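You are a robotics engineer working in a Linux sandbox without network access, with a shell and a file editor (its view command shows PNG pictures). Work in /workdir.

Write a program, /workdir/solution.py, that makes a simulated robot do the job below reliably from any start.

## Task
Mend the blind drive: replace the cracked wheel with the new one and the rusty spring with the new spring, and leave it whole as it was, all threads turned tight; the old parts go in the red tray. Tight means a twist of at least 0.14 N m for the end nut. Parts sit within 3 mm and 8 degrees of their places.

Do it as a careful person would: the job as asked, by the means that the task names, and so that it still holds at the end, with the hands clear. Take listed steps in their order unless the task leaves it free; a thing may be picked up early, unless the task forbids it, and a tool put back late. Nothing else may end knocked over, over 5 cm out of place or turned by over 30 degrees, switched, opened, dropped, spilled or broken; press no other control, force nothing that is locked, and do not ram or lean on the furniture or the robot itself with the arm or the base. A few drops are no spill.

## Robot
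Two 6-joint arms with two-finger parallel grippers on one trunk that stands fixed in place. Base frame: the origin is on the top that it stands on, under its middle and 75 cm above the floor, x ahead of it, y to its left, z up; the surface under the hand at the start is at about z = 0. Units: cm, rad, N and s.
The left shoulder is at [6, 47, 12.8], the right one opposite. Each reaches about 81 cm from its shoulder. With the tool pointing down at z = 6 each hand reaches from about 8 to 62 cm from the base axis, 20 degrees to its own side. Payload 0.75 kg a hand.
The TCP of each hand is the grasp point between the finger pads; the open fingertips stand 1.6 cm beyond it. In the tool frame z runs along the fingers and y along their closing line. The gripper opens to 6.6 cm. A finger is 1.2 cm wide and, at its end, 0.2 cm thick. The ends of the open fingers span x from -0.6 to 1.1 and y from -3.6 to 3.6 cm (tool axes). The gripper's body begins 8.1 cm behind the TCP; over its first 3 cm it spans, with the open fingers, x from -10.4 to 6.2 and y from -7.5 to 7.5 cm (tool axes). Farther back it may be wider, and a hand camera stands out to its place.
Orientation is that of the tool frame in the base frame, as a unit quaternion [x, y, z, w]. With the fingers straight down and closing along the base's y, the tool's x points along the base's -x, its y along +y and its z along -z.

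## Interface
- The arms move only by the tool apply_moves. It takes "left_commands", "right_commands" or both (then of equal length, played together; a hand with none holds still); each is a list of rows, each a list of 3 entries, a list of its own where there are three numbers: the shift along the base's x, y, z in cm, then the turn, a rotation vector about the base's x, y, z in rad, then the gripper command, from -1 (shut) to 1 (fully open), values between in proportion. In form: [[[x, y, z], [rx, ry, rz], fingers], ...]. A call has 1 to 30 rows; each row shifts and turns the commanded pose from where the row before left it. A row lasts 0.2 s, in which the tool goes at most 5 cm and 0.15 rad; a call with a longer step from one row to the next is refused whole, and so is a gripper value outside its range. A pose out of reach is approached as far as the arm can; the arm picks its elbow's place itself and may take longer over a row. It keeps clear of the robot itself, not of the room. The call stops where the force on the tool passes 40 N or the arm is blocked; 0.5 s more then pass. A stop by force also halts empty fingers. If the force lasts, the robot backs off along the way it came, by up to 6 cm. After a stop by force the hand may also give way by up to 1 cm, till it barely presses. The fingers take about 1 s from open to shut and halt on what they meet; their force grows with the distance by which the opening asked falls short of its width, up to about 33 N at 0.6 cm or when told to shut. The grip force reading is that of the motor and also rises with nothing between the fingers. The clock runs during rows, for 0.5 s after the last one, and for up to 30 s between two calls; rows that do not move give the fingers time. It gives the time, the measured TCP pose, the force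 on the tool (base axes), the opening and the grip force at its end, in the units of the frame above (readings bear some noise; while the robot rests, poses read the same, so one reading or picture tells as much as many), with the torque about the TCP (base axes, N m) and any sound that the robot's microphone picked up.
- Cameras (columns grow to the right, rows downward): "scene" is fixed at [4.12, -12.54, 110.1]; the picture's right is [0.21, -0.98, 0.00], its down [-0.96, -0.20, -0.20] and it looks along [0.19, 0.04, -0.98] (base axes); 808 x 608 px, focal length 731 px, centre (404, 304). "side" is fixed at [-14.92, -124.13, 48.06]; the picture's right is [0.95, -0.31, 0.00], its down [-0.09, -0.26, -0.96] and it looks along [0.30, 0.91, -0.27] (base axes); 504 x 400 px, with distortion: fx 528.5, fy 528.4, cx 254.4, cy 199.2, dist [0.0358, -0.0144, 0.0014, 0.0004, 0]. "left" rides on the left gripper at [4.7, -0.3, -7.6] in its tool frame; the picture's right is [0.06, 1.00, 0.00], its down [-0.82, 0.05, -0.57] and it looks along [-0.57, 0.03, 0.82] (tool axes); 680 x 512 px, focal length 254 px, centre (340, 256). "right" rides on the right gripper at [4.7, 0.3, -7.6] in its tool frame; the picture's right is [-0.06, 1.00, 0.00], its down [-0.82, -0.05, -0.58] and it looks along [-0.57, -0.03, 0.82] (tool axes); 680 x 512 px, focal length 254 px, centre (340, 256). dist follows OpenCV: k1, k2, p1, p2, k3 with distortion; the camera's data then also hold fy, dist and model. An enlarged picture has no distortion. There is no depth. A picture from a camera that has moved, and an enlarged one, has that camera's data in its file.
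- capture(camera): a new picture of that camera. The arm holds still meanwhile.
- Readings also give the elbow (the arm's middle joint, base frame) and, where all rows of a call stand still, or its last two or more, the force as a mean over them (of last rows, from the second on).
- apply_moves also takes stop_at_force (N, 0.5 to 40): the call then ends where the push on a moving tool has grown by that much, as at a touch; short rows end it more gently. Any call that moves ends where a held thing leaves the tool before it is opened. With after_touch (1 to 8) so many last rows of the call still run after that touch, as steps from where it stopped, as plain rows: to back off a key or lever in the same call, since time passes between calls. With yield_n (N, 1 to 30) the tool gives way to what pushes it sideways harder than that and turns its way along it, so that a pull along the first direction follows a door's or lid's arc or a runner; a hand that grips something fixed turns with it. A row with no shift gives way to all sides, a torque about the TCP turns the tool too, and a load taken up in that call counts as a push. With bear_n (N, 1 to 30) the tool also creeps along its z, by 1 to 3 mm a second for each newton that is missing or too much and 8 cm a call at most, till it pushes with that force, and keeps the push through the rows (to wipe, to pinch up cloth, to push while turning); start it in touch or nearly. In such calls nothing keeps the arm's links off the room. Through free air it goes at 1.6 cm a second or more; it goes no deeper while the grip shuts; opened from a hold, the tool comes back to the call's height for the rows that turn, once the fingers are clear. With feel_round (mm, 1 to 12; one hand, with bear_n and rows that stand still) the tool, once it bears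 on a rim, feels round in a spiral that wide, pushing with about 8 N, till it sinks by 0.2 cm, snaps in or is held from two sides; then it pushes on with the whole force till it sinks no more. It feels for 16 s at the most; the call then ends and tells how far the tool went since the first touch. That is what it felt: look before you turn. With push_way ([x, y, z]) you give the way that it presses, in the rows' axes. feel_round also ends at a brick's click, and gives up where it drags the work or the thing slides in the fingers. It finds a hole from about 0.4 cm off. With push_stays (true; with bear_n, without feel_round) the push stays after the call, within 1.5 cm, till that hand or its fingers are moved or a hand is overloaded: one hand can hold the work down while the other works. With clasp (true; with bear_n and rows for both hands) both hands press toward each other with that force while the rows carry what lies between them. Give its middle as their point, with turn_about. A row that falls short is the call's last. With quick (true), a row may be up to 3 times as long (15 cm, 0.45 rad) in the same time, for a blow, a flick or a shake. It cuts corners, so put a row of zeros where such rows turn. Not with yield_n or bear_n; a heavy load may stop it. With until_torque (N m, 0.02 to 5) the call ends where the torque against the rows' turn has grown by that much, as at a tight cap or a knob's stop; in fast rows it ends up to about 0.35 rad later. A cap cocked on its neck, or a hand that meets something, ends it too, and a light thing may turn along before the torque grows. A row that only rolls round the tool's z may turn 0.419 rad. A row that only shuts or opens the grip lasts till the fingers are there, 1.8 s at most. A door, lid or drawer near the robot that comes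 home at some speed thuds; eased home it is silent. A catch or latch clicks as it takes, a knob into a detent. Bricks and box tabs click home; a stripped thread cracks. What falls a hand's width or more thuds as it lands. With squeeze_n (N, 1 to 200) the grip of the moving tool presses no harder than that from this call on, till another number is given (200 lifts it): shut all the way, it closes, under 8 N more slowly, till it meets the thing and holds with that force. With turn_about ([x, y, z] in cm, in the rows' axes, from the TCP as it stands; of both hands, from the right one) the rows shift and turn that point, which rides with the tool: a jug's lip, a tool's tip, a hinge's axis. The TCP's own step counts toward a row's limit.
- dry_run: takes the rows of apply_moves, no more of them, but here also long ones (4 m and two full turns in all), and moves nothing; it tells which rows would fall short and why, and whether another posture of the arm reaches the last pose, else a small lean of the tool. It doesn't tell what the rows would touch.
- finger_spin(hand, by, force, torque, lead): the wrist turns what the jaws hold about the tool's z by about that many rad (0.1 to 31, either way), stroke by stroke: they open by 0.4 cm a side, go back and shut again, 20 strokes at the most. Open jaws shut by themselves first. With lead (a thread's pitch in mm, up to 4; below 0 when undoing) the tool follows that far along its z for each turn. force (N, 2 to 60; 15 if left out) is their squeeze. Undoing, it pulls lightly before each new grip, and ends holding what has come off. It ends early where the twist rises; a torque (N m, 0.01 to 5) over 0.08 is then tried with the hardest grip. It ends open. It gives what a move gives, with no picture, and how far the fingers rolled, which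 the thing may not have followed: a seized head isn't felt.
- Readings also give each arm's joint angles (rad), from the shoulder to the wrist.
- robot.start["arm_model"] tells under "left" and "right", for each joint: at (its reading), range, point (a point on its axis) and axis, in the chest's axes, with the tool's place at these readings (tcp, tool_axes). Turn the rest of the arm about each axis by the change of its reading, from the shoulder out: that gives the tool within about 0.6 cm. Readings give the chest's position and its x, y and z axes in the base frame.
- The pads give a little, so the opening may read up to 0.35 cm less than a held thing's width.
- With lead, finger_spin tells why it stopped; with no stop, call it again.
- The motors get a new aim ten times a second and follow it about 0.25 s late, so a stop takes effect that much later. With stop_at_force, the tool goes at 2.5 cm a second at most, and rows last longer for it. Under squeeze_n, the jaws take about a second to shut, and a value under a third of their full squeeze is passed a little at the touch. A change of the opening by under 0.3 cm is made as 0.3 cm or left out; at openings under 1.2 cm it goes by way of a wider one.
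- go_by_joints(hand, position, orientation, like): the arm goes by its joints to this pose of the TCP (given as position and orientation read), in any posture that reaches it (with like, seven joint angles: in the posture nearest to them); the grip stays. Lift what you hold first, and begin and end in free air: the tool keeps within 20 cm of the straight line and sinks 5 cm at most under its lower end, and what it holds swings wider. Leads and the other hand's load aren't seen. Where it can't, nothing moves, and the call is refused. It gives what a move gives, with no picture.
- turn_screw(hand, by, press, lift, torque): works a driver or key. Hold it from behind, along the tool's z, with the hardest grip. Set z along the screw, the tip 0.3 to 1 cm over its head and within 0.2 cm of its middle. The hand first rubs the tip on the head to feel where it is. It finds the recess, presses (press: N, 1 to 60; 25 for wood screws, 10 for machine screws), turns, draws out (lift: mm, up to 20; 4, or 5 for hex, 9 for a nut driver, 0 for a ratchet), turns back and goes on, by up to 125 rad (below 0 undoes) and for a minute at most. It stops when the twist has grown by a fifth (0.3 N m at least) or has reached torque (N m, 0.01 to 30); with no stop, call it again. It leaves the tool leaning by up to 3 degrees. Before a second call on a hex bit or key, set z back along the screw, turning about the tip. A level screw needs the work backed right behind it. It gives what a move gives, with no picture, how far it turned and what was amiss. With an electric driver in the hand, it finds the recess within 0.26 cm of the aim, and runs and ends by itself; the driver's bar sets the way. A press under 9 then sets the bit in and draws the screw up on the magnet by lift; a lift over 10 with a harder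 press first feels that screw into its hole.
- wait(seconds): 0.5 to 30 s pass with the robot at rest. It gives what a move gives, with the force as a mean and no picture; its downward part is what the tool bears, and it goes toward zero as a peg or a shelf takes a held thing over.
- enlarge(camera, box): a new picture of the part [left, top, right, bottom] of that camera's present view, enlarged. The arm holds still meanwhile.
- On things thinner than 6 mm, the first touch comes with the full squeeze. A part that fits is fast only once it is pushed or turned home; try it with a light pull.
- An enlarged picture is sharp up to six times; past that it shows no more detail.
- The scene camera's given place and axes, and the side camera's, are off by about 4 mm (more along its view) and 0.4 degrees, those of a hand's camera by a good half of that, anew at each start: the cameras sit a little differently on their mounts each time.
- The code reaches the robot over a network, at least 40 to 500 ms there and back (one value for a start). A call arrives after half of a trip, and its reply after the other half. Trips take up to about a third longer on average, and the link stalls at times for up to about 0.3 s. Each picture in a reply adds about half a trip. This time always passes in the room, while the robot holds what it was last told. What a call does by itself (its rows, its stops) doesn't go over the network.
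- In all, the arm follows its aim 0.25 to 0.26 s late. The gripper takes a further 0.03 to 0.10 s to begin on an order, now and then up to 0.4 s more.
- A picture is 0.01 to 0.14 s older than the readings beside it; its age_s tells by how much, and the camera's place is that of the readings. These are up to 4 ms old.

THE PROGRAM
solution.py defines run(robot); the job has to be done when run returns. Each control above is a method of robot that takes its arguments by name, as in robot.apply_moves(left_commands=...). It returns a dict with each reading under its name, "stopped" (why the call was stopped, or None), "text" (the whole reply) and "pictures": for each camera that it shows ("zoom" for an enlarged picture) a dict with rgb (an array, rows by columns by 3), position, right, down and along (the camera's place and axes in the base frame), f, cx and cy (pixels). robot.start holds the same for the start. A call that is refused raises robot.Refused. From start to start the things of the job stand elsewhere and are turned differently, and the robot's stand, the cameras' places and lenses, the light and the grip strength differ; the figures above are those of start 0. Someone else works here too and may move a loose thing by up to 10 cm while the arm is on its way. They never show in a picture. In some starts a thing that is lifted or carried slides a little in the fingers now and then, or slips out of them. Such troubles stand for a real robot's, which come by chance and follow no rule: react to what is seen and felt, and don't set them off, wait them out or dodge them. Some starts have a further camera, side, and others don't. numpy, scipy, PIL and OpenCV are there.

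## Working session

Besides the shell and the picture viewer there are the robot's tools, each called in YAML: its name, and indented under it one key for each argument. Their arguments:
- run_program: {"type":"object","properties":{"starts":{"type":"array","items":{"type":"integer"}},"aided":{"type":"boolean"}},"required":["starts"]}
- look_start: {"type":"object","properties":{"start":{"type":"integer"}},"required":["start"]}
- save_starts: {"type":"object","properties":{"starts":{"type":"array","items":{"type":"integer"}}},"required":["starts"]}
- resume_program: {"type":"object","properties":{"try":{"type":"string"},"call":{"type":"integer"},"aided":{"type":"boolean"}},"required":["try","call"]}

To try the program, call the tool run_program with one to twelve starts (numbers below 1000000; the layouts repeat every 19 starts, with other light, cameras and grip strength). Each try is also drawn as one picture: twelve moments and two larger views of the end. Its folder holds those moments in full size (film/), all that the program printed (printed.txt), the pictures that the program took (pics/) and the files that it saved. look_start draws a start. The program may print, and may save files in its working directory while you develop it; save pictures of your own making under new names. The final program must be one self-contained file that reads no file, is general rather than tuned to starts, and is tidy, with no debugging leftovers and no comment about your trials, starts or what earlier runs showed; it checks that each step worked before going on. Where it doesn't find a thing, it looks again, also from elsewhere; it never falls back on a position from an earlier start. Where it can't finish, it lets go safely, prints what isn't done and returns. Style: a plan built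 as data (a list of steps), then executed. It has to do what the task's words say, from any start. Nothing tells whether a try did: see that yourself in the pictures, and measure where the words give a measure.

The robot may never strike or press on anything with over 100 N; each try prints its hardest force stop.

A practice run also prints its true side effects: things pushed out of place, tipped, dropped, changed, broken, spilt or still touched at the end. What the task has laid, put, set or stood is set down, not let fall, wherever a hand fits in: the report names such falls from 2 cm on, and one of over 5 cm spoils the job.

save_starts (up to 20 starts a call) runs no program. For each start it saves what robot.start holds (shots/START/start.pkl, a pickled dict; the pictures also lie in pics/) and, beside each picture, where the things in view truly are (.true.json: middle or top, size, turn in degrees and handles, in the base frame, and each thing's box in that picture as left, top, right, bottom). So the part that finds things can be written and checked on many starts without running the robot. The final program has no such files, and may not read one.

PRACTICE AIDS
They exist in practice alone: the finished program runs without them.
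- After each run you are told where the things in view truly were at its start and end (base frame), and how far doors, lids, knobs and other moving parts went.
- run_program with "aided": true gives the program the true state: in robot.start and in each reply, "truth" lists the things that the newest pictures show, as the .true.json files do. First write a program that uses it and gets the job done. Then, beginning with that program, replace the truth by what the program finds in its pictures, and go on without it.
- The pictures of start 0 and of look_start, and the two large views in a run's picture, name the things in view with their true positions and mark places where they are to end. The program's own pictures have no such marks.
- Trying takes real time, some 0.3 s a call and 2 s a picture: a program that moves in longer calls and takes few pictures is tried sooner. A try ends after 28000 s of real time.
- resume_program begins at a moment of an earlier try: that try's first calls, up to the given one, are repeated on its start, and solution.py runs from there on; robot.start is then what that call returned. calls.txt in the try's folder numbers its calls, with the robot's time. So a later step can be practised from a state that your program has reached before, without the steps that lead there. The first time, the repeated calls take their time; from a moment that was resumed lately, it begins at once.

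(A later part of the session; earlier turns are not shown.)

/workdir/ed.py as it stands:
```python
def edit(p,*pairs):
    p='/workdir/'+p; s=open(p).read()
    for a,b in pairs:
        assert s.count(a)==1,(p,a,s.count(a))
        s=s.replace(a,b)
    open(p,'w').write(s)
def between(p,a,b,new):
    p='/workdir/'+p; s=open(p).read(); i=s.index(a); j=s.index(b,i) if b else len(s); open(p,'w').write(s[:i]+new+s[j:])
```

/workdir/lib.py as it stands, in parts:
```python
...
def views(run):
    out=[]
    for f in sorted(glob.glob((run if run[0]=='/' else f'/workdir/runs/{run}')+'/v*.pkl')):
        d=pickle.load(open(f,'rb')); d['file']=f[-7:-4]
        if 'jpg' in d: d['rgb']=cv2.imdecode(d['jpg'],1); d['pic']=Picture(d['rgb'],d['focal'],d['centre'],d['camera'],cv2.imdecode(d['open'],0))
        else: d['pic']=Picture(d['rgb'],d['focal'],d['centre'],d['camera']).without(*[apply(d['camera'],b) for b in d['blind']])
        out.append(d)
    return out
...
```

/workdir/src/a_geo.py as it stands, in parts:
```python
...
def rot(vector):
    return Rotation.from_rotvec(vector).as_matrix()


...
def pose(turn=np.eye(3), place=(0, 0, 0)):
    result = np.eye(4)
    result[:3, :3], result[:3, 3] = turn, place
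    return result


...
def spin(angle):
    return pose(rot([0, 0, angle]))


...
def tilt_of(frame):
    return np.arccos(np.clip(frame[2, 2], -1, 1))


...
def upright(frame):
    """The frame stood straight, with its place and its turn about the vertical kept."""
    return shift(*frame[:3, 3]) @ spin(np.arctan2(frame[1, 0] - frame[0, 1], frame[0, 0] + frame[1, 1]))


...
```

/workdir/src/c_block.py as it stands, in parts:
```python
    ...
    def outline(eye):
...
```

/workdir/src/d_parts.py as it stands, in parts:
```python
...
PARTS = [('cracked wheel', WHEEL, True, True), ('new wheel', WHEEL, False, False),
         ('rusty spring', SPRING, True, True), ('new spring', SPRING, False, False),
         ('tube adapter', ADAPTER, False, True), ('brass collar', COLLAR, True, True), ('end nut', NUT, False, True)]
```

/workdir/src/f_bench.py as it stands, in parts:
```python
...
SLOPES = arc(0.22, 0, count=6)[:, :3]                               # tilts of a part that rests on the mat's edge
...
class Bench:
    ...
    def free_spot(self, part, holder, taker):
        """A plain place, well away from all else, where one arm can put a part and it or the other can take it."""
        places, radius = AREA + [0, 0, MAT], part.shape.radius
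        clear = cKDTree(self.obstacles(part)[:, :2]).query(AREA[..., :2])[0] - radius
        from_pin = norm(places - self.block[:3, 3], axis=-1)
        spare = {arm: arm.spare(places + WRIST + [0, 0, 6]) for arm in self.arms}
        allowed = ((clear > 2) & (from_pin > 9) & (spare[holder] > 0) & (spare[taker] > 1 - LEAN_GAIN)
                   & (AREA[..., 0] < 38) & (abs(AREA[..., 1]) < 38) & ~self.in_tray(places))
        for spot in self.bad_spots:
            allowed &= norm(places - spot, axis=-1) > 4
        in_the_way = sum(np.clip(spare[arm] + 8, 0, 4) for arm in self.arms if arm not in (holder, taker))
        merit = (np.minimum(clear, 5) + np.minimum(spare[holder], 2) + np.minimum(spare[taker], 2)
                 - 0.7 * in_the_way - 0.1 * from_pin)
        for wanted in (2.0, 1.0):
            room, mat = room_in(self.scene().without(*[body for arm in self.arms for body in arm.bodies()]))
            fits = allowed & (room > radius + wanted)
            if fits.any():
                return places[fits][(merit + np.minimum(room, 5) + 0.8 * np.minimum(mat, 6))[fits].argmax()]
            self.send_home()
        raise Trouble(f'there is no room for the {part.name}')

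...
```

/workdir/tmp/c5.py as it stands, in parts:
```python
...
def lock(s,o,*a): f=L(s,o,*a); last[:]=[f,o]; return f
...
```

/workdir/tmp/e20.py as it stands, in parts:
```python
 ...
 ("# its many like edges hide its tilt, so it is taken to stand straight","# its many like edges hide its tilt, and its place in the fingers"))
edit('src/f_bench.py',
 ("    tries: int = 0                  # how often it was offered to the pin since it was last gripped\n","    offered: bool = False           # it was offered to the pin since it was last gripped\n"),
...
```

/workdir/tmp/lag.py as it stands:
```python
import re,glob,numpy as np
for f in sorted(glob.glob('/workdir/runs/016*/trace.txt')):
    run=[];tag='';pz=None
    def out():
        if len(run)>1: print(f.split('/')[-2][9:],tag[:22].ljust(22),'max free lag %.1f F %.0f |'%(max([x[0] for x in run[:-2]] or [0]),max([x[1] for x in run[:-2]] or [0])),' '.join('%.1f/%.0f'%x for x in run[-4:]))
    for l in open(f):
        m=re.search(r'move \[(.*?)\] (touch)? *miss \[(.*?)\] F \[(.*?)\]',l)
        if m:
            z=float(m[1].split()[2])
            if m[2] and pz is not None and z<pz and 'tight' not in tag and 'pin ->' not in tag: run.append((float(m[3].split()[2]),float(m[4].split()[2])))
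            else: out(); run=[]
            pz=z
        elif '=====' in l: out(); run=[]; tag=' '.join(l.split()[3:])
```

View /workdir/tmp/a.png

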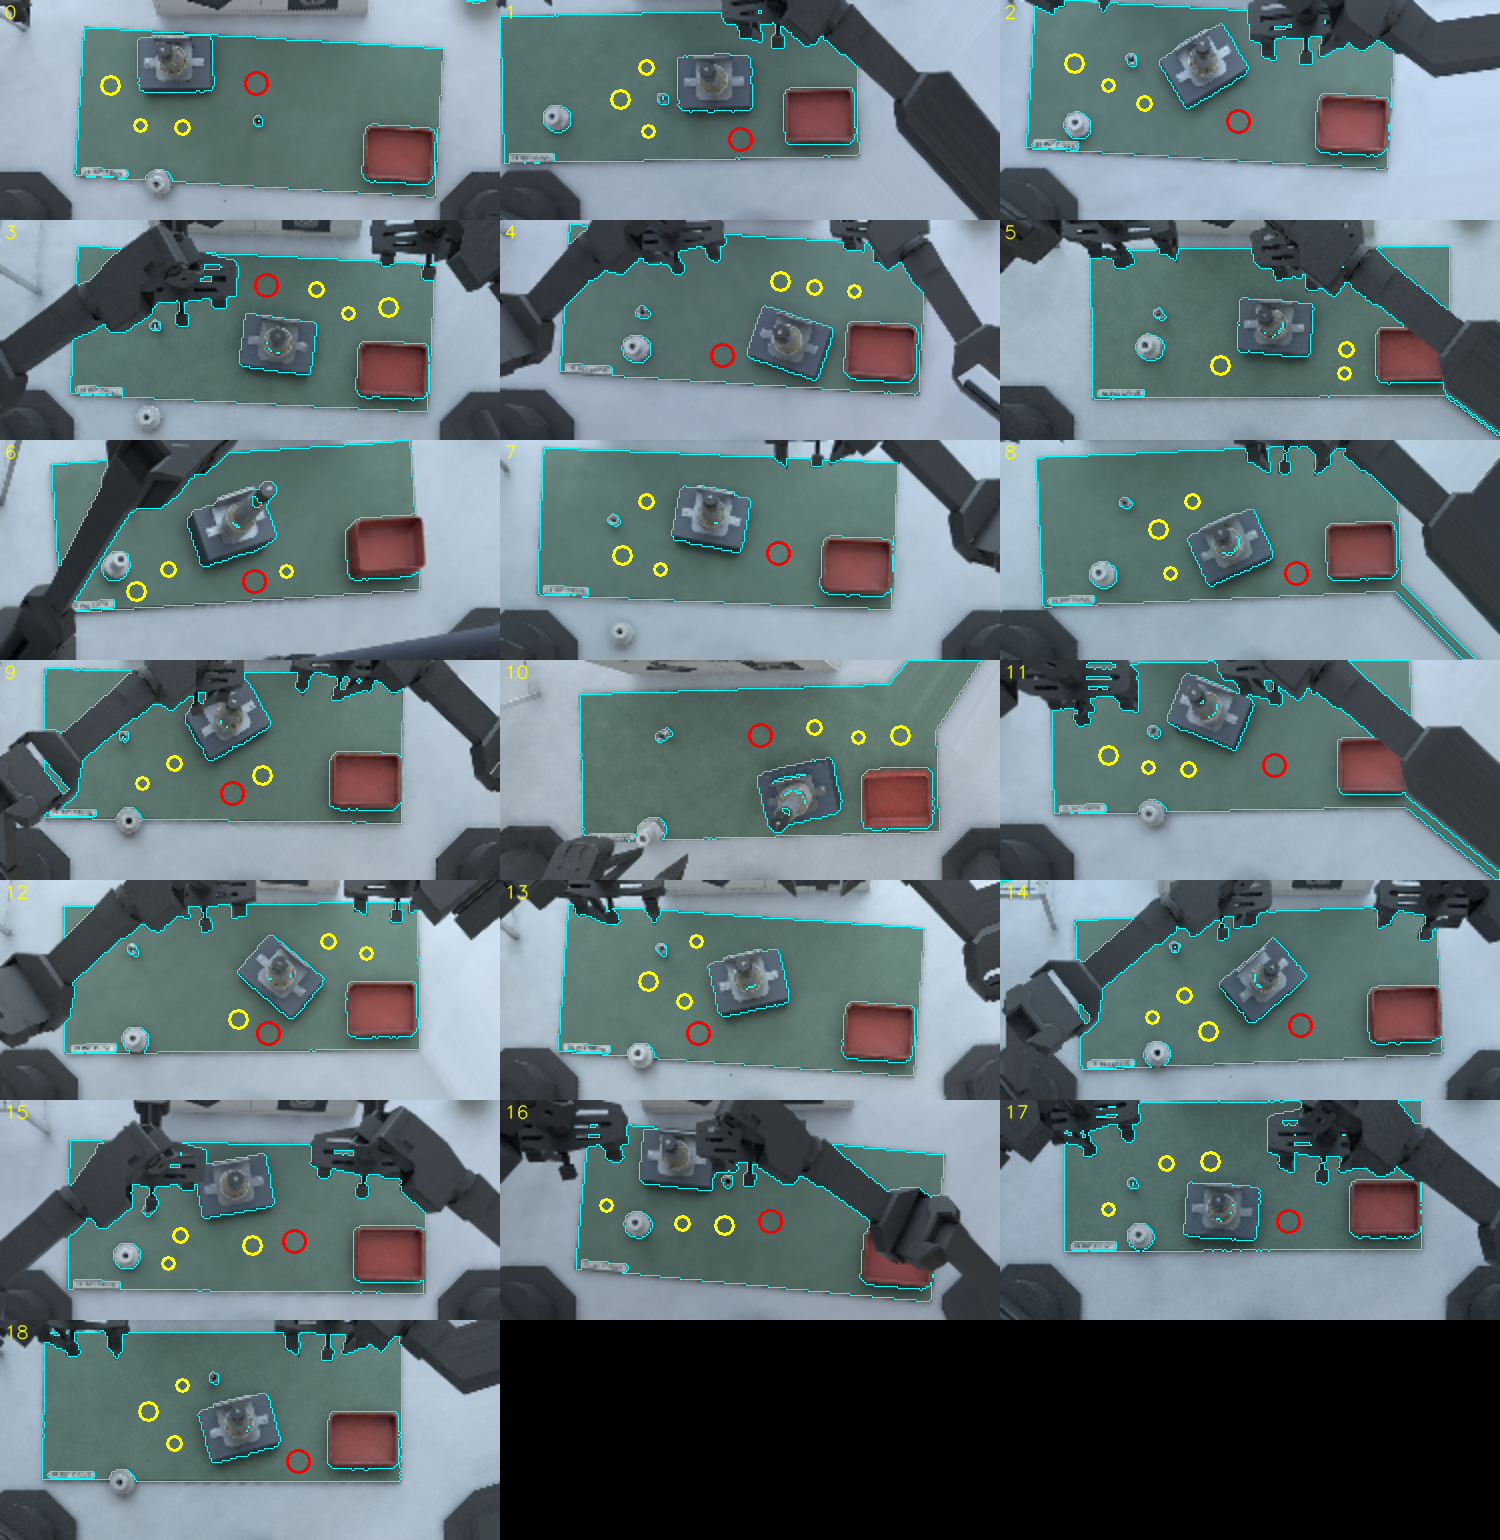

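```bash
cd /workdir && python3 - <<'E'
from ed import *
edit('src/f_bench.py',('''        for wanted in (2.0, 1.0):
''','''        for wanted, hindrance in ((2.0, 3), (1.0, np.inf)):
'''),('''            fits = allowed & (room > radius + wanted)
''','''            fits = allowed & (room > radius + wanted) & (in_the_way < hindrance)
'''))
E
cat > tmp/tilts.py <<'E'
import sys; sys.path.insert(0,'/workdir')
from lib import *
import os
S={n:s for n,s,_,_ in PARTS}
for run in sorted(os.listdir('/workdir/runs')):
    if run[:3] not in('015','016'): continue
    for v in views(run):
        if not v['tag'].endswith('inspect'): continue
        name=v['tag'][:-8]; sh=S[name]
        if sh.coiled: continue
        fr=upright(v['guesses'][0]); out=[]
        for tilts,lean in (([],0.015),(SLOPES,0.08)):
            turns, turn = (np.arange(8) * np.pi / 40, 0.3) if sh.lobed else ([0], 0.001)
            g=[fr@pose(rot(t))@spin(a) for t,a in product([np.zeros(3),*tilts],turns)]
            f=v['pic'].lock(sh.outline(),g,2.5,(.5,.5,.5,lean,lean,turn),(25,55)); out.append(f)
        print(run[4:],v['file'],name.ljust(14),' | '.join('%.2f %3d tilt %4.1f z %.2f'%(f.support,f.count,np.degrees(tilt_of(f.pose)),f.pose[2,3]) for f in out),'ratio %.2f'%(out[1].count/max(out[0].count,1)),'d %.2f'%norm((out[0].pose-out[1].pose)[:2,3]))
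E
python3 tmp/tilts.py | sort -k3,4 -s
```

```text
start24 025 brass collar   0.90 279 tilt  0.1 z 0.56 | 0.91 282 tilt  0.1 z 0.56 ratio 1.01 d 0.00
start24 070 brass collar   0.93 288 tilt  0.1 z 0.54 | 0.93 290 tilt  0.1 z 0.55 ratio 1.01 d 0.00
start28 025 brass collar   0.88 275 tilt  0.2 z 0.61 | 0.88 276 tilt  0.3 z 0.61 ratio 1.00 d 0.00
start28 087 brass collar   0.88 274 tilt  0.2 z 0.69 | 0.88 273 tilt  0.3 z 0.69 ratio 1.00 d 0.00
start29 025 brass collar   0.91 283 tilt  0.2 z 0.58 | 0.90 282 tilt  0.2 z 0.58 ratio 1.00 d 0.00
start29 070 brass collar   0.88 275 tilt  0.2 z 0.66 | 0.89 275 tilt  0.3 z 0.66 ratio 1.00 d 0.00
start41 027 brass collar   0.86 267 tilt  0.2 z -0.14 | 0.85 266 tilt  0.3 z -0.14 ratio 1.00 d 0.00
start41 073 brass collar   0.80 248 tilt  0.1 z -0.11 | 0.81 251 tilt  0.2 z -0.11 ratio 1.01 d 0.00
start45 025 brass collar   0.84 259 tilt  0.0 z 0.50 | 0.84 260 tilt  0.0 z 0.51 ratio 1.00 d 0.00
start45 070 brass collar   0.85 263 tilt  0.1 z 0.53 | 0.85 263 tilt  0.2 z 0.53 ratio 1.00 d 0.00
start57 025 brass collar   0.86 266 tilt  0.1 z 0.58 | 0.86 266 tilt  0.1 z 0.58 ratio 1.00 d 0.00
start57 072 brass collar   0.85 265 tilt  0.1 z 0.58 | 0.85 264 tilt  0.2 z 0.58 ratio 1.00 d 0.00
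start24 042 cracked wheel  0.86 228 tilt  0.1 z 0.99 | 0.87 231 tilt  0.1 z 0.99 ratio 1.01 d 0.00
start28 056 cracked wheel  0.88 237 tilt  0.5 z 0.73 | 0.88 236 tilt  0.5 z 0.73 ratio 1.00 d 0.00
start28 057 cracked wheel  0.72 192 tilt  0.1 z 0.58 | 0.73 193 tilt  0.1 z 0.58 ratio 1.01 d 0.00
start28 059 cracked wheel  0.73 194 tilt  0.0 z 1.10 | 0.74 195 tilt  0.0 z 1.10 ratio 1.01 d 0.00
start29 042 cracked wheel  0.81 216 tilt  0.4 z 1.05 | 0.80 214 tilt  0.3 z 1.05 ratio 0.99 d 0.00
start41 045 cracked wheel  0.85 225 tilt  0.4 z 0.98 | 0.85 226 tilt  0.4 z 0.98 ratio 1.00 d 0.00
start45 045 cracked wheel  0.81 218 tilt  0.2 z 0.58 | 0.82 218 tilt  0.2 z 0.58 ratio 1.00 d 0.00
start45 046 cracked wheel  0.76 202 tilt  0.2 z 0.66 | 0.76 202 tilt  0.2 z 0.66 ratio 1.00 d 0.00
start45 048 cracked wheel  0.72 192 tilt  0.1 z 0.95 | 0.72 191 tilt  0.1 z 0.95 ratio 0.99 d 0.00
start57 045 cracked wheel  0.79 213 tilt  0.5 z 0.64 | 0.79 213 tilt  0.5 z 0.64 ratio 1.00 d 0.00
start57 046 cracked wheel  0.73 194 tilt  0.2 z 0.64 | 0.73 195 tilt  0.2 z 0.64 ratio 1.01 d 0.00
start57 048 cracked wheel  0.75 199 tilt  0.5 z 1.21 | 0.74 198 tilt  0.5 z 1.21 ratio 0.99 d 0.00
start24 020 end nut        0.64 158 tilt  0.9 z 0.64 | 0.66 165 tilt  5.2 z 0.52 ratio 1.04 d 0.15
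start24 077 end nut        0.80 199 tilt  0.5 z 0.69 | 0.79 197 tilt  0.7 z 0.69 ratio 0.99 d 0.01
start28 020 end nut        0.78 196 tilt  0.8 z 0.69 | 0.77 189 tilt  4.4 z 0.55 ratio 0.96 d 0.14
start28 094 end nut        0.80 205 tilt  0.6 z 0.75 | 0.78 199 tilt  4.6 z 0.55 ratio 0.97 d 0.17
start29 020 end nut        0.77 190 tilt  0.6 z 0.79 | 0.70 193 tilt 19.0 z 0.58 ratio 1.02 d 0.53
start29 077 end nut        0.71 176 tilt  0.9 z 0.79 | 0.66 166 tilt  9.9 z 0.54 ratio 0.94 d 0.30
start41 022 end nut        0.74 184 tilt  0.2 z 0.11 | 0.69 170 tilt  4.6 z -0.07 ratio 0.92 d 0.17
start41 080 end nut        0.70 177 tilt  0.4 z 0.16 | 0.60 153 tilt  4.2 z -0.07 ratio 0.86 d 0.18
start45 020 end nut        0.81 203 tilt  0.7 z 0.69 | 0.77 191 tilt  4.0 z 0.58 ratio 0.94 d 0.12
start45 077 end nut        0.79 198 tilt  0.6 z 0.67 | 0.66 184 tilt 19.3 z 0.38 ratio 0.93 d 0.56
start45 078 end nut        0.80 199 tilt  0.6 z 0.71 | 0.73 197 tilt 18.0 z 0.50 ratio 0.99 d 0.50
start57 020 end nut        0.79 195 tilt  0.6 z 0.68 | 0.82 202 tilt  4.7 z 0.57 ratio 1.04 d 0.15
start57 079 end nut        0.80 205 tilt  0.4 z 0.59 | 0.80 203 tilt  0.6 z 0.59 ratio 0.99 d 0.01
start24 046 new wheel      0.91 243 tilt  0.2 z 0.60 | 0.91 243 tilt  0.2 z 0.60 ratio 1.00 d 0.00
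start24 047 new wheel      0.88 234 tilt  0.5 z 0.60 | 0.87 232 tilt  0.6 z 0.60 ratio 0.99 d 0.00
start24 048 new wheel      0.86 231 tilt  0.3 z 0.55 | 0.86 231 tilt  0.4 z 0.55 ratio 1.00 d 0.00
start28 061 new wheel      0.46 119 tilt  1.6 z 0.52 | 0.87 226 tilt 12.4 z 0.67 ratio 1.90 d 0.46
start28 066 new wheel      0.91 243 tilt  0.3 z 0.16 | 0.92 244 tilt  0.3 z 0.16 ratio 1.00 d 0.00
start28 067 new wheel      0.90 240 tilt  0.6 z 0.21 | 0.91 241 tilt  0.6 z 0.20 ratio 1.00 d 0.00
start29 046 new wheel      0.84 223 tilt  0.3 z 0.62 | 0.84 222 tilt  0.3 z 0.62 ratio 1.00 d 0.00
start29 047 new wheel      0.89 238 tilt  0.3 z 0.58 | 0.90 239 tilt  0.3 z 0.58 ratio 1.00 d 0.00
start29 048 new wheel      0.79 212 tilt  0.2 z 0.53 | 0.79 211 tilt  0.2 z 0.53 ratio 1.00 d 0.00
start41 049 new wheel      0.68 178 tilt  0.8 z 0.01 | 0.68 178 tilt  0.8 z 0.02 ratio 1.00 d 0.00
start41 050 new wheel      0.67 178 tilt  0.4 z 0.57 | 0.67 179 tilt  0.4 z 0.57 ratio 1.01 d 0.00
start41 051 new wheel      0.74 198 tilt  0.2 z 0.54 | 0.73 195 tilt  0.2 z 0.54 ratio 0.98 d 0.00
start45 050 new wheel      0.80 212 tilt  0.3 z 0.10 | 0.82 216 tilt  0.3 z 0.10 ratio 1.02 d 0.00
start57 050 new wheel      0.36  97 tilt  1.0 z 0.29 | 0.79 211 tilt 13.6 z 0.65 ratio 2.18 d 0.52
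start57 051 new wheel      0.81 218 tilt  0.1 z -0.10 | 0.82 219 tilt  0.1 z -0.10 ratio 1.00 d 0.00
start57 052 new wheel      0.87 232 tilt  0.1 z -0.09 | 0.87 232 tilt  0.1 z -0.09 ratio 1.00 d 0.00
start24 030 tube adapter   0.77 114 tilt  0.4 z 0.46 | 0.77 114 tilt  0.4 z 0.46 ratio 1.00 d 0.00
start24 063 tube adapter   0.64  95 tilt  0.6 z 0.56 | 0.65  96 tilt  0.7 z 0.57 ratio 1.01 d 0.00
start28 030 tube adapter   0.78 115 tilt  0.2 z 0.68 | 0.77 114 tilt  0.2 z 0.68 ratio 0.99 d 0.00
start28 080 tube adapter   0.79 118 tilt  0.3 z 0.66 | 0.79 118 tilt  0.3 z 0.66 ratio 1.00 d 0.00
start29 030 tube adapter   0.63  93 tilt  0.2 z 0.70 | 0.61  91 tilt  0.2 z 0.70 ratio 0.98 d 0.00
start29 063 tube adapter   0.67  99 tilt  0.1 z 0.69 | 0.69 102 tilt  0.1 z 0.69 ratio 1.03 d 0.00
start41 032 tube adapter   0.60  90 tilt  0.6 z 0.57 | 0.60  89 tilt  0.6 z 0.56 ratio 0.99 d 0.00
start41 066 tube adapter   0.60  90 tilt  0.5 z 0.60 | 0.63  94 tilt  0.5 z 0.60 ratio 1.04 d 0.00
start45 030 tube adapter   0.70 104 tilt  0.4 z 0.51 | 0.70 103 tilt  0.4 z 0.51 ratio 0.99 d 0.00
start45 063 tube adapter   0.71 105 tilt  0.4 z 0.50 | 0.62  92 tilt  0.7 z 0.58 ratio 0.88 d 0.02
start57 030 tube adapter   0.84 124 tilt  0.5 z -0.18 | 0.84 125 tilt  0.6 z -0.18 ratio 1.01 d 0.00
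start57 065 tube adapter   0.85 126 tilt  0.3 z -0.14 | 0.84 125 tilt  0.3 z -0.13 ratio 0.99 d 0.01
```

```bash
cd /workdir && grep -h "see_in_hand" runs/016*/trace.txt | grep -v block | awk '{$1="";print}' | sort -k2,3 -s | grep -E "nut|adapter" | cut -c1-170; grep -h "see_on_pin" runs/016*/trace.txt | grep -v block | awk '{$1="";print}' | sort -k2,3 -s | grep nut | head -40 | cut -c1-170
```

```text
 see end nut see_in_hand 0.82 160 at [27.52 -4.58 15.2 ] tilt [-0.1 0.3] off [ 0.3 0.6 3. -0.1 -0.2 -0.4]
 see end nut see_in_hand 0.80 161 at [27.39 -4.64 14.26] tilt [0.4 0.4] off [ 0.5 0.1 -1. 0.1 0.1 0.5]
 see end nut see_in_hand 0.79 158 at [27.15 -4.55 11.36] tilt [0.2 0.5] off [-0.1 -0.1 0.2 -0.2 -0.1 0.2]
 see end nut see_in_hand 0.93 177 at [37.35 5.62 14.73] tilt [ 0.5 -1.2] off [-0.5 1.3 0.3 1. 0.4 -0.9]
 see end nut see_in_hand 0.78 158 at [37.22 5.47 14.32] tilt [ 0.4 -0.2] off [-0.6 1.2 0.3 -0. 0.1 -0.6]
 see end nut see_in_hand 0.80 159 at [37.29 5.59 11.6 ] tilt [0.1 0. ] off [-0.1 0. 0.2 -0.2 0.1 -0.1]
 see end nut see_in_hand 0.78 155 at [24.51 -9.08 14.86] tilt [-0.3 0.8] off [ 0.3 0.5 0.9 -0.7 -0.2 0.7]
 see end nut see_in_hand 0.82 176 at [24.56 -9.35 14.72] tilt [-0.7 7.9] off [ 0.4 -0.7 0. 3.2 -3.2 2.6]
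 see end nut see_in_hand 0.81 174 at [24.17 -9.28 11.06] tilt [0.9 0.5] off [-0.1 -0.2 0.3 -0. 0.6 0.3]
 see end nut see_in_hand 0.80 160 at [25.31 -3.86 14.7 ] tilt [-0.5 0.7] off [ 0.5 0.4 0.1 -0.8 -0.4 -0. ]
 see end nut see_in_hand 0.72 146 at [25.12 -3.79 13.56] tilt [0.9 0.4] off [-0.8 -1.1 0.7 0.4 0.3 -0.4]
 see end nut see_in_hand 0.78 156 at [25.17 -4.09 11.54] tilt [0.1 0.4] off [-0.1 -0.1 0. -0.4 0.1 0.4]
 see end nut see_in_hand 0.88 181 at [34.09 9.08 14.62] tilt [-0.1 -0.5] off [-0.1 -0.3 0.4 0.2 -0.4 -0.3]
 see end nut see_in_hand 0.85 177 at [33.96 9.75 14.52] tilt [ 12.6 -13.6] off [-2.7 2.8 2.5 5. 4.4 -2.2]
 see end nut see_in_hand 0.84 172 at [34.11 9.3 11.49] tilt [0.1 0.6] off [ 0. -0.2 -0.1 -0.4 0.1 -0.4]
 see end nut see_in_hand 0.89 185 at [36.5 16.63 14.92] tilt [0.4 0.1] off [-0.7 1.1 2.7 -0.2 0.6 -1.4]
 see end nut see_in_hand 0.72 146 at [36. 15.97 14.48] tilt [0.3 0.2] off [-0.8 1.5 -0. -0.3 -0.2 4.5]
 see end nut see_in_hand 0.73 151 at [36.17 15.83 11.54] tilt [0.6 0.4] off [-0.2 0.2 0.5 -0.4 0.6 -0.2]
 see tube adapter see_in_hand 0.75 98 at [27.35 -4.67 12.94] tilt [0.7 0.9] off [ 0.3 0.3 -0. -0.4 0.5 -0. ]
 see tube adapter see_in_hand 0.80 104 at [27.52 -4.44 13.02] tilt [-0.2 0.6] off [ 0.9 0.5 -0.5 -0.3 -0.2 0. ]
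 see tube adapter see_in_hand 0.82 107 at [27.23 -4.57 11.45] tilt [0.2 0.2] off [ 0. 0. 0.1 0.1 -0. -0. ]
 see tube adapter see_in_hand 0.79 102 at [37.48 5.72 12.57] tilt [-0.4 -1.2] off [ 1. 0. -0.3 1. -0.7 -0. ]
 see tube adapter see_in_hand 0.82 107 at [37.52 5.57 12.81] tilt [ 0.5 -0.1] off [ 0.1 -0.1 0.2 -0.2 0.5 0. ]
 see tube adapter see_in_hand 0.83 108 at [37.15 5.51 11.63] tilt [ 0. -0.1] off [ 0.1 -0. -0.1 -0.1 -0.1 -0. ]
 see tube adapter see_in_hand 0.74 96 at [24.31 -9.31 12.76] tilt [-0. 0.7] off [ 0.4 -0. -0.2 -0.5 -0.1 0. ]
 see tube adapter see_in_hand 0.70 91 at [24.38 -9.15 12.62] tilt [0.2 0.1] off [ 0.4 0.3 -0.7 -0. -0.1 0. ]
 see tube adapter see_in_hand 0.70 91 at [24.26 -9.16 11.53] tilt [0.3 0.1] off [-0. -0.1 0.1 -0.1 0.1 0. ]
 see tube adapter see_in_hand 0.77 100 at [25.37 -3.98 12.66] tilt [-1.2 1. ] off [ 1. 0.4 0.1 -0.8 -1.3 0. ]
 see tube adapter see_in_hand 0.77 100 at [25.39 -3.98 12.31] tilt [0.3 0.7] off [ 0.1 0. -0.5 -0.1 -0.1 0. ]
 see tube adapter see_in_hand 0.70 91 at [25.19 -3.78 11.61] tilt [-0. -0.1] off [ 0. 0. -0. 0. -0. -0.]
 see tube adapter see_in_hand 0.78 100 at [34.19 9.15 12.86] tilt [ 0.3 -0.2] off [ 0.6 -0.5 -0.1 0.1 0.2 0. ]
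 see tube adapter see_in_hand 0.83 109 at [34.32 9.57 12.61] tilt [ 0.1 -0.4] off [ 0.6 -0.1 -0.5 0.1 0.2 0. ]
 see tube adapter see_in_hand 0.82 108 at [34.2 9.34 11.68] tilt [-0.1 0. ] off [-0. 0. 0. -0. 0. -0.]
 see tube adapter see_in_hand 0.81 104 at [36.83 16.69 12.53] tilt [ 0.3 -0.5] off [ 0.3 0.2 -0.6 0.3 0. -0. ]
 see tube adapter see_in_hand 0.87 114 at [35.99 15.89 12.18] tilt [ 0.7 -0.6] off [ 0. 0.1 0.1 0.3 0.4 -0. ]
 see tube adapter see_in_hand 0.81 107 at [36.17 15.83 11.7 ] tilt [-0.1 -0.1] off [ 0.1 -0. 0. -0. -0.1 -0. ]
 see end nut see_on_pin 0.70 160 at [27.58 -4.19 9.34] tilt [-0.5 -0.2] off [ 0.1 0.4 1.2 0.2 -0.5 0.1]
 see end nut see_on_pin 0.66 168 at [27.57 -4.26 9.35] tilt [-0.4 -0.1] off [-0.1 -0.3 -1. 0. -0.4 4.7]
 see end nut see_on_pin 0.70 177 at [27.56 -4.27 9.47] tilt [0.2 0. ] off [-0.1 0. 0.1 -0. 0.2 -1. ]
 see end nut see_on_pin 0.76 192 at [27.56 -4.31 9.57] tilt [ 0.2 -0. ] off [-0. -0. -0.1 0. 0.2 -1.3]
 see end nut see_on_pin 0.73 184 at [27.57 -4.3 9.68] tilt [-0.2 -0.1] off [ 0.1 -0. -0.1 0.1 -0.2 1.2]
 see end nut see_on_pin 0.75 190 at [27.57 -4.41 9.81] tilt [-0.3 -0.2] off [ 0. 0. 0.2 0.2 -0.3 -0.1]
 see end nut see_on_pin 0.74 183 at [27.45 -4.55 9.93] tilt [ 0.1 -0.3] off [-0.1 0. 0.1 0.3 0.1 4.3]
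 see end nut see_on_pin 0.75 185 at [27.27 -4.5 10.14] tilt [-0.1 -1. ] off [-0.4 -0.1 1.5 1. -0.2 5.7]
 see end nut see_on_pin 0.77 190 at [27.39 -4.47 9.97] tilt [-0.2 -0.4] off [ 0.3 0.3 -0.1 0.4 -0.2 4.2]
 see end nut see_on_pin 0.77 191 at [27.39 -4.52 9.87] tilt [-0.2 -0.3] off [-0. 0. 0.1 0.2 -0.3 10.7]
 see end nut see_on_pin 0.74 188 at [27.34 -4.58 9.76] tilt [-0.6 0.1] off [ 0.1 -0.1 0. -0.1 -0.6 -0.6]
 see end nut see_on_pin 0.81 200 at [27.35 -4.55 9.65] tilt [-0.4 0.1] off [-0.1 0. -0.1 -0.1 -0.4 -1.8]
 see end nut see_on_pin 0.79 196 at [27.32 -4.65 9.55] tilt [-0.2 0.1] off [ 0. 0.1 0.1 -0.1 -0.2 0.4]
 see end nut see_on_pin 0.76 187 at [27.31 -4.65 9.43] tilt [-0.3 0.1] off [-0.1 -0.2 -0. -0.1 -0.3 -0.7]
 see end nut see_on_pin 0.73 168 at [27.3 -4.67 9.29] tilt [-0.4 0.1] off [-0.1 -0.1 -0.3 -0.1 -0.4 -0.1]
 see end nut see_on_pin 0.79 176 at [27.24 -4.65 9.23] tilt [-0. 0.3] off [-0. 0. 0.3 -0.3 -0.1 -0.4]
 see end nut see_on_pin 0.75 173 at [37.37 5.65 9.26] tilt [-0.2 0. ] off [ 0.1 -0.1 0.4 -0. -0.2 -0.1]
 see end nut see_on_pin 0.75 176 at [37.36 5.63 9.32] tilt [-0.1 -0.1] off [-0.1 0.1 -0.5 0.1 -0.1 4.7]
 see end nut see_on_pin 0.73 184 at [37.36 5.62 9.44] tilt [-0.4 -0.4] off [ 0.1 0.1 0.1 0.4 -0.4 -1.7]
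 see end nut see_on_pin 0.75 190 at [37.35 5.61 9.56] tilt [-0.4 -0.3] off [-0. -0. 0. 0.3 -0.4 2.2]
 see end nut see_on_pin 0.79 195 at [37.36 5.62 9.66] tilt [-0.3 -0.1] off [-0. -0. -0.1 0.1 -0.3 -1.1]
 see end nut see_on_pin 0.86 213 at [37.36 5.61 9.79] tilt [-0.3 -0.2] off [ 0.1 -0. 0.2 0.2 -0.3 -2.2]
 see end nut see_on_pin 0.83 207 at [37.38 5.56 9.9 ] tilt [-0.4 0.1] off [ 0. -0. -0. -0.1 -0.4 -4. ]
 see end nut see_on_pin 0.73 186 at [37.12 5.5 10.07] tilt [0.1 0.4] off [ 0.4 0.8 0.6 -0.4 0.1 3.4]
 see end nut see_on_pin 0.80 199 at [37.17 5.34 10.01] tilt [-0.1 0.6] off [ 0.1 -0.5 0.3 -0.6 -0.1 0.1]
 see end nut see_on_pin 0.84 208 at [37.19 5.28 9.88] tilt [-0.4 0.4] off [ 0.4 -0.2 -0.2 -0.4 -0.4 -0.3]
 see end nut see_on_pin 0.83 207 at [37.17 5.3 9.79] tilt [-0.1 0.3] off [ 0. -0. 0.2 -0.3 -0.1 0.6]
 see end nut see_on_pin 0.80 200 at [37.18 5.33 9.66] tilt [0.1 0.2] off [-0.1 0.1 -0.2 -0.2 0.1 11. ]
 see end nut see_on_pin 0.80 201 at [37.18 5.3 9.54] tilt [0. 0.2] off [ 0. -0. -0.1 -0.2 0. -0.9]
 see end nut see_on_pin 0.84 209 at [37.15 5.32 9.42] tilt [-0.2 0.1] off [-0. 0.1 -0.1 -0.1 -0.2 -0.3]
 see end nut see_on_pin 0.90 201 at [37.16 5.29 9.32] tilt [-0.1 0.2] off [-0. -0. 0.1 -0.2 -0.1 -0.4]
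 see end nut see_on_pin 0.76 168 at [37.15 5.41 9.28] tilt [-0.2 -0.4] off [-0.1 0.2 0.5 0.5 -0.2 -1.4]
 see end nut see_on_pin 0.77 172 at [24.57 -8.74 9.29] tilt [-0.4 -0.3] off [ 0. 0.2 0.7 0.3 -0.4 -0. ]
 see end nut see_on_pin 0.72 169 at [24.57 -8.77 9.31] tilt [-0. -0.2] off [-0.1 -0.3 -0.9 0.2 -0. 0.7]
 see end nut see_on_pin 0.76 189 at [24.48 -8.89 9.43] tilt [-0.1 0.1] off [ 0. -0. 0.1 -0.1 -0.1 0.9]
 see end nut see_on_pin 0.77 190 at [24.48 -8.91 9.53] tilt [-0.2 -0.3] off [-0. 0. -0. 0.3 -0.2 0.1]
 see end nut see_on_pin 0.70 177 at [24.49 -8.92 9.65] tilt [ 0.2 -0.1] off [0. 0. 0.1 0.1 0.2 0. ]
 see end nut see_on_pin 0.77 190 at [24.44 -9.01 9.77] tilt [ 0.6 -0.2] off [-0.1 0.1 0.1 0.2 0.6 0.4]
 see end nut see_on_pin 0.80 199 at [24.39 -9.1 9.89] tilt [ 0.5 -0.5] off [ 0. -0. 0. 0.5 0.5 0.3]
 see end nut see_on_pin 0.66 166 at [24.23 -9.17 10.01] tilt [-0.4 0.2] off [-0.5 -0.9 1.1 -0.2 -0.4 0.9]
```

```bash
cd /workdir && python3 tmp/lag.py
```

```text
24 nut hand -> table      max free lag -0.4 F 1 | -0.4/1 1.8/11 4.8/15
24 collar hand -> table   max free lag 0.1 F 1 | 0.1/1 1.6/7 4.3/11
24 adapter hand -> table  max free lag 2.6 F 0 | 2.6/0 2.0/1 4.2/4
24 spring hand -> tray    max free lag 1.4 F 5 | 0.4/2 1.4/5 3.3/12 4.1/13
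24 wheel hand -> tray     max free lag -0.2 F 2 | -0.2/2 2.0/16 4.6/20
24 wheel hand -> pin      max free lag 1.1 F 1 | 1.1/1 2.0/5 4.9/7
24 wheel hand -> pin      max free lag 1.5 F 2 | 0.6/2 0.4/1 1.4/5 5.4/9
24 spring hand -> pin     max free lag 0.5 F 3 | 0.5/3 1.5/5 4.5/9
24 spring hand -> pin     max free lag 1.9 F 2 | 1.9/2 1.0/2 0.8/2 4.1/10
24 adapter hand -> pin    max free lag 1.7 F 6 | 1.7/2 0.4/2 1.4/5 5.3/11
24 collar hand -> pin     max free lag 0.7 F 2 | 0.0/1 0.1/1 1.6/8 5.2/12
24 nut hand -> pin        max free lag -0.6 F 2 | -1.4/2 -0.6/1 1.9/6 5.9/12
28 nut hand -> table      max free lag -0.1 F 2 | -0.1/2 1.6/7 4.5/15
28 collar hand -> table   max free lag 0.5 F 1 | 0.5/1 1.6/8 4.1/14
28 adapter hand -> table  max free lag 0.8 F 2 | 0.8/2 2.6/6 5.1/4
28 spring hand -> tray    max free lag -0.1 F 2 | -0.1/2 2.7/4 5.7/8
28 spring hand -> tray    max free lag -0.5 F 1 | -0.5/1 2.4/10 4.3/11
28 wheel hand -> tray     max free lag 0.2 F 5 | 0.2/5 3.1/11 6.1/12
28 wheel hand -> tray     max free lag -0.2 F 1 | -0.2/1 2.4/13 4.8/14
28 wheel hand -> pin      max free lag 2.9 F 4 | 1.7/2 2.4/1 3.2/1 4.0/2
28 wheel hand -> pin      max free lag 2.6 F 2 | 1.2/1 2.6/2 3.3/1 3.8/2
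28 wheel hand -> pin      max free lag 1.8 F 0 | 1.8/0 2.2/1 3.8/1
28 wheel hand -> pin      max free lag 2.0 F 2 | 2.0/2 2.6/1 3.7/2
28 wheel hand -> pin      max free lag 1.7 F 2 | 1.7/2 3.3/2 3.6/2
28 wheel hand -> pin      max free lag 1.1 F 5 | 0.6/1 0.9/5 3.3/16 5.0/23
28 wheel hand -> pin      max free lag 2.0 F 3 | 1.2/2 1.1/2 1.5/4 5.3/11
28 spring hand -> pin     max free lag 3.3 F 3 | 2.4/2 1.1/2 1.9/2 5.0/10
28 adapter hand -> pin    max free lag 2.4 F 2 | 1.2/2 2.0/2 2.0/3 5.6/11
28 collar hand -> pin     max free lag 0.9 F 4 | 0.8/4 0.7/1 2.4/9 5.3/10
28 nut hand -> pin        max free lag 1.4 F 2 | 1.0/2 1.4/2 1.9/1 5.9/10
29 nut hand -> table      max free lag -0.2 F 2 | -0.2/2 2.8/9 5.8/13
29 collar hand -> table   max free lag -0.3 F 0 | -0.3/0 2.1/8 4.8/12
29 adapter hand -> table  max free lag 1.6 F 1 | 1.6/1 2.8/6 5.6/15
29 spring hand -> tray    max free lag -0.4 F 2 | -0.4/2 2.0/9 3.4/13
29 wheel hand -> tray     max free lag -0.2 F 2 | -0.2/2 2.6/12 4.2/20
29 wheel hand -> pin      max free lag -0.9 F 4 | -0.9/4 2.0/10 5.0/13
29 wheel hand -> pin      max free lag 0.8 F 3 | 0.8/1 -0.2/2 1.4/7 5.5/14
29 spring hand -> pin     max free lag 0.1 F 2 | -1.0/2 0.1/2 2.8/4 5.8/11
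29 spring hand -> pin     max free lag 1.9 F 3 | 1.5/2 1.3/2 1.6/2 4.6/11
29 adapter hand -> pin    max free lag -0.4 F 2 | -1.4/2 -0.9/1 0.8/10 4.8/13
29 collar hand -> pin     max free lag 0.8 F 2 | 0.6/2 0.8/1 2.1/7 5.0/12
29 nut hand -> pin        max free lag -0.4 F 2 | -0.5/2 -0.4/2 1.6/9 5.0/13
41 nut hand -> table      max free lag 0.3 F 2 | -0.3/1 0.3/2 1.2/12 4.0/23
41 collar hand -> table   max free lag 0.1 F 3 | -0.5/1 0.1/3 2.4/10 3.8/14
41 adapter hand -> table  max free lag -1.2 F 1 | -1.2/1 1.5/7 4.2/14
41 spring hand -> tray    max free lag 2.7 F 12 | 1.0/8 2.7/12 3.2/13 4.9/18
41 wheel hand -> tray     max free lag -0.4 F 2 | -0.4/2 1.7/9 4.3/19
41 wheel hand -> pin      max free lag -1.5 F 1 | -1.5/1 0.9/3 4.0/2
41 wheel hand -> pin      max free lag 2.7 F 2 | 1.8/2 1.9/2 2.2/2 3.9/2
41 wheel hand -> pin      max free lag 3.0 F 3 | 2.4/2 3.0/2 3.0/2 3.8/2
41 spring hand -> pin     max free lag 0.2 F 6 | -0.2/2 0.2/6 3.2/11 5.4/13
41 spring hand -> pin     max free lag 1.5 F 3 | 0.3/3 0.1/2 0.1/4 4.2/11
41 adapter hand -> pin    max free lag 1.7 F 3 | 1.5/3 1.0/2 1.4/4 5.4/12
41 collar hand -> pin     max free lag 2.2 F 2 | 2.2/0 1.5/2 2.1/6 5.8/12
41 nut hand -> pin        max free lag 1.2 F 2 | -0.1/-0 1.2/2 2.3/9 6.2/11
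45 nut hand -> table      max free lag -0.0 F 2 | -0.0/2 2.0/9 4.9/16
45 collar hand -> table   max free lag -0.2 F 1 | -0.2/1 1.0/2 3.7/3
45 adapter hand -> table  max free lag 0.2 F 2 | 0.2/2 1.5/4 4.3/12
45 spring hand -> tray    max free lag 0.7 F 1 | 0.7/1 1.1/5 4.1/7
45 spring hand -> tray    max free lag -0.6 F 1 | -0.6/1 1.0/9 3.5/12
45 wheel hand -> tray     max free lag 0.8 F 1 | 0.8/1 1.7/8 4.7/11
45 wheel hand -> tray     max free lag 0.2 F 1 | 0.2/1 1.5/10 4.5/17
45 wheel hand -> pin      max free lag 1.1 F 2 | -0.3/2 -0.9/1 2.7/3 6.7/8
45 wheel hand -> pin      max free lag 1.5 F 3 | 0.6/2 1.5/2 2.9/3 3.7/3
45 wheel hand -> pin      max free lag 2.7 F 3 | 2.7/3 2.2/2 2.2/5 6.0/10
45 spring hand -> pin     max free lag 1.0 F 3 | -0.2/1 -2.9/3 1.1/3 4.8/12
45 adapter hand -> pin    max free lag 1.9 F 3 | 1.1/2 0.9/2 1.6/5 5.7/10
45 collar hand -> pin     max free lag 1.5 F 3 | 0.4/3 1.2/2 2.1/7 5.9/10
45 nut hand -> pin        max free lag 0.0 F 1 | 0.0/1 3.2/10 6.4/13
45 nut hand -> pin        max free lag 0.0 F 0 | 0.9/2 4.3/9
45 nut hand -> pin        max free lag 0.7 F 1 | 0.7/1 0.6/2 3.5/6
45 nut hand -> pin        max free lag -0.4 F 2 | -0.4/1 -0.6/2 2.4/9 6.0/14
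57 nut hand -> table      max free lag 1.0 F 1 | 1.0/1 1.7/10 4.5/13
57 collar hand -> table   max free lag 0.9 F 8 | -0.8/1 0.9/8 3.1/14 5.4/21
57 adapter hand -> table  max free lag 0.5 F 5 | 0.5/2 0.5/5 3.2/17 5.4/23
57 spring hand -> tray    max free lag 0.1 F 1 | 0.1/1 1.9/10 4.9/6
57 spring hand -> tray    max free lag 2.5 F 11 | 0.0/3 2.5/11 3.1/11 3.7/14
57 wheel hand -> tray     max free lag 0.1 F 1 | 0.1/1 2.2/6 5.0/10
57 wheel hand -> tray     max free lag 0.0 F 0 | 1.2/8 3.5/14
57 wheel hand -> pin      max free lag 0.3 F 1 | 0.3/0 -0.5/1 0.7/2 3.4/9
57 wheel hand -> pin      max free lag 2.0 F 2 | 0.1/2 0.0/2 1.2/2 4.9/10
57 spring hand -> pin     max free lag 1.3 F 2 | -0.2/2 0.8/2 3.5/7 6.6/11
57 adapter hand -> pin    max free lag 1.6 F 2 | 0.9/2 0.7/2 0.5/1 3.9/7
57 adapter hand -> pin    max free lag 0.0 F 0 | 0.5/3 4.0/11
57 adapter hand -> pin    max free lag 1.3 F 3 | 1.2/3 1.3/2 1.4/5 5.3/12
57 collar hand -> pin     max free lag 1.2 F 2 | 0.2/2 0.3/2 2.1/6 4.5/9
57 nut hand -> pin        max free lag 1.8 F 4 | 1.8/4 0.8/2 2.1/8 6.0/12
```

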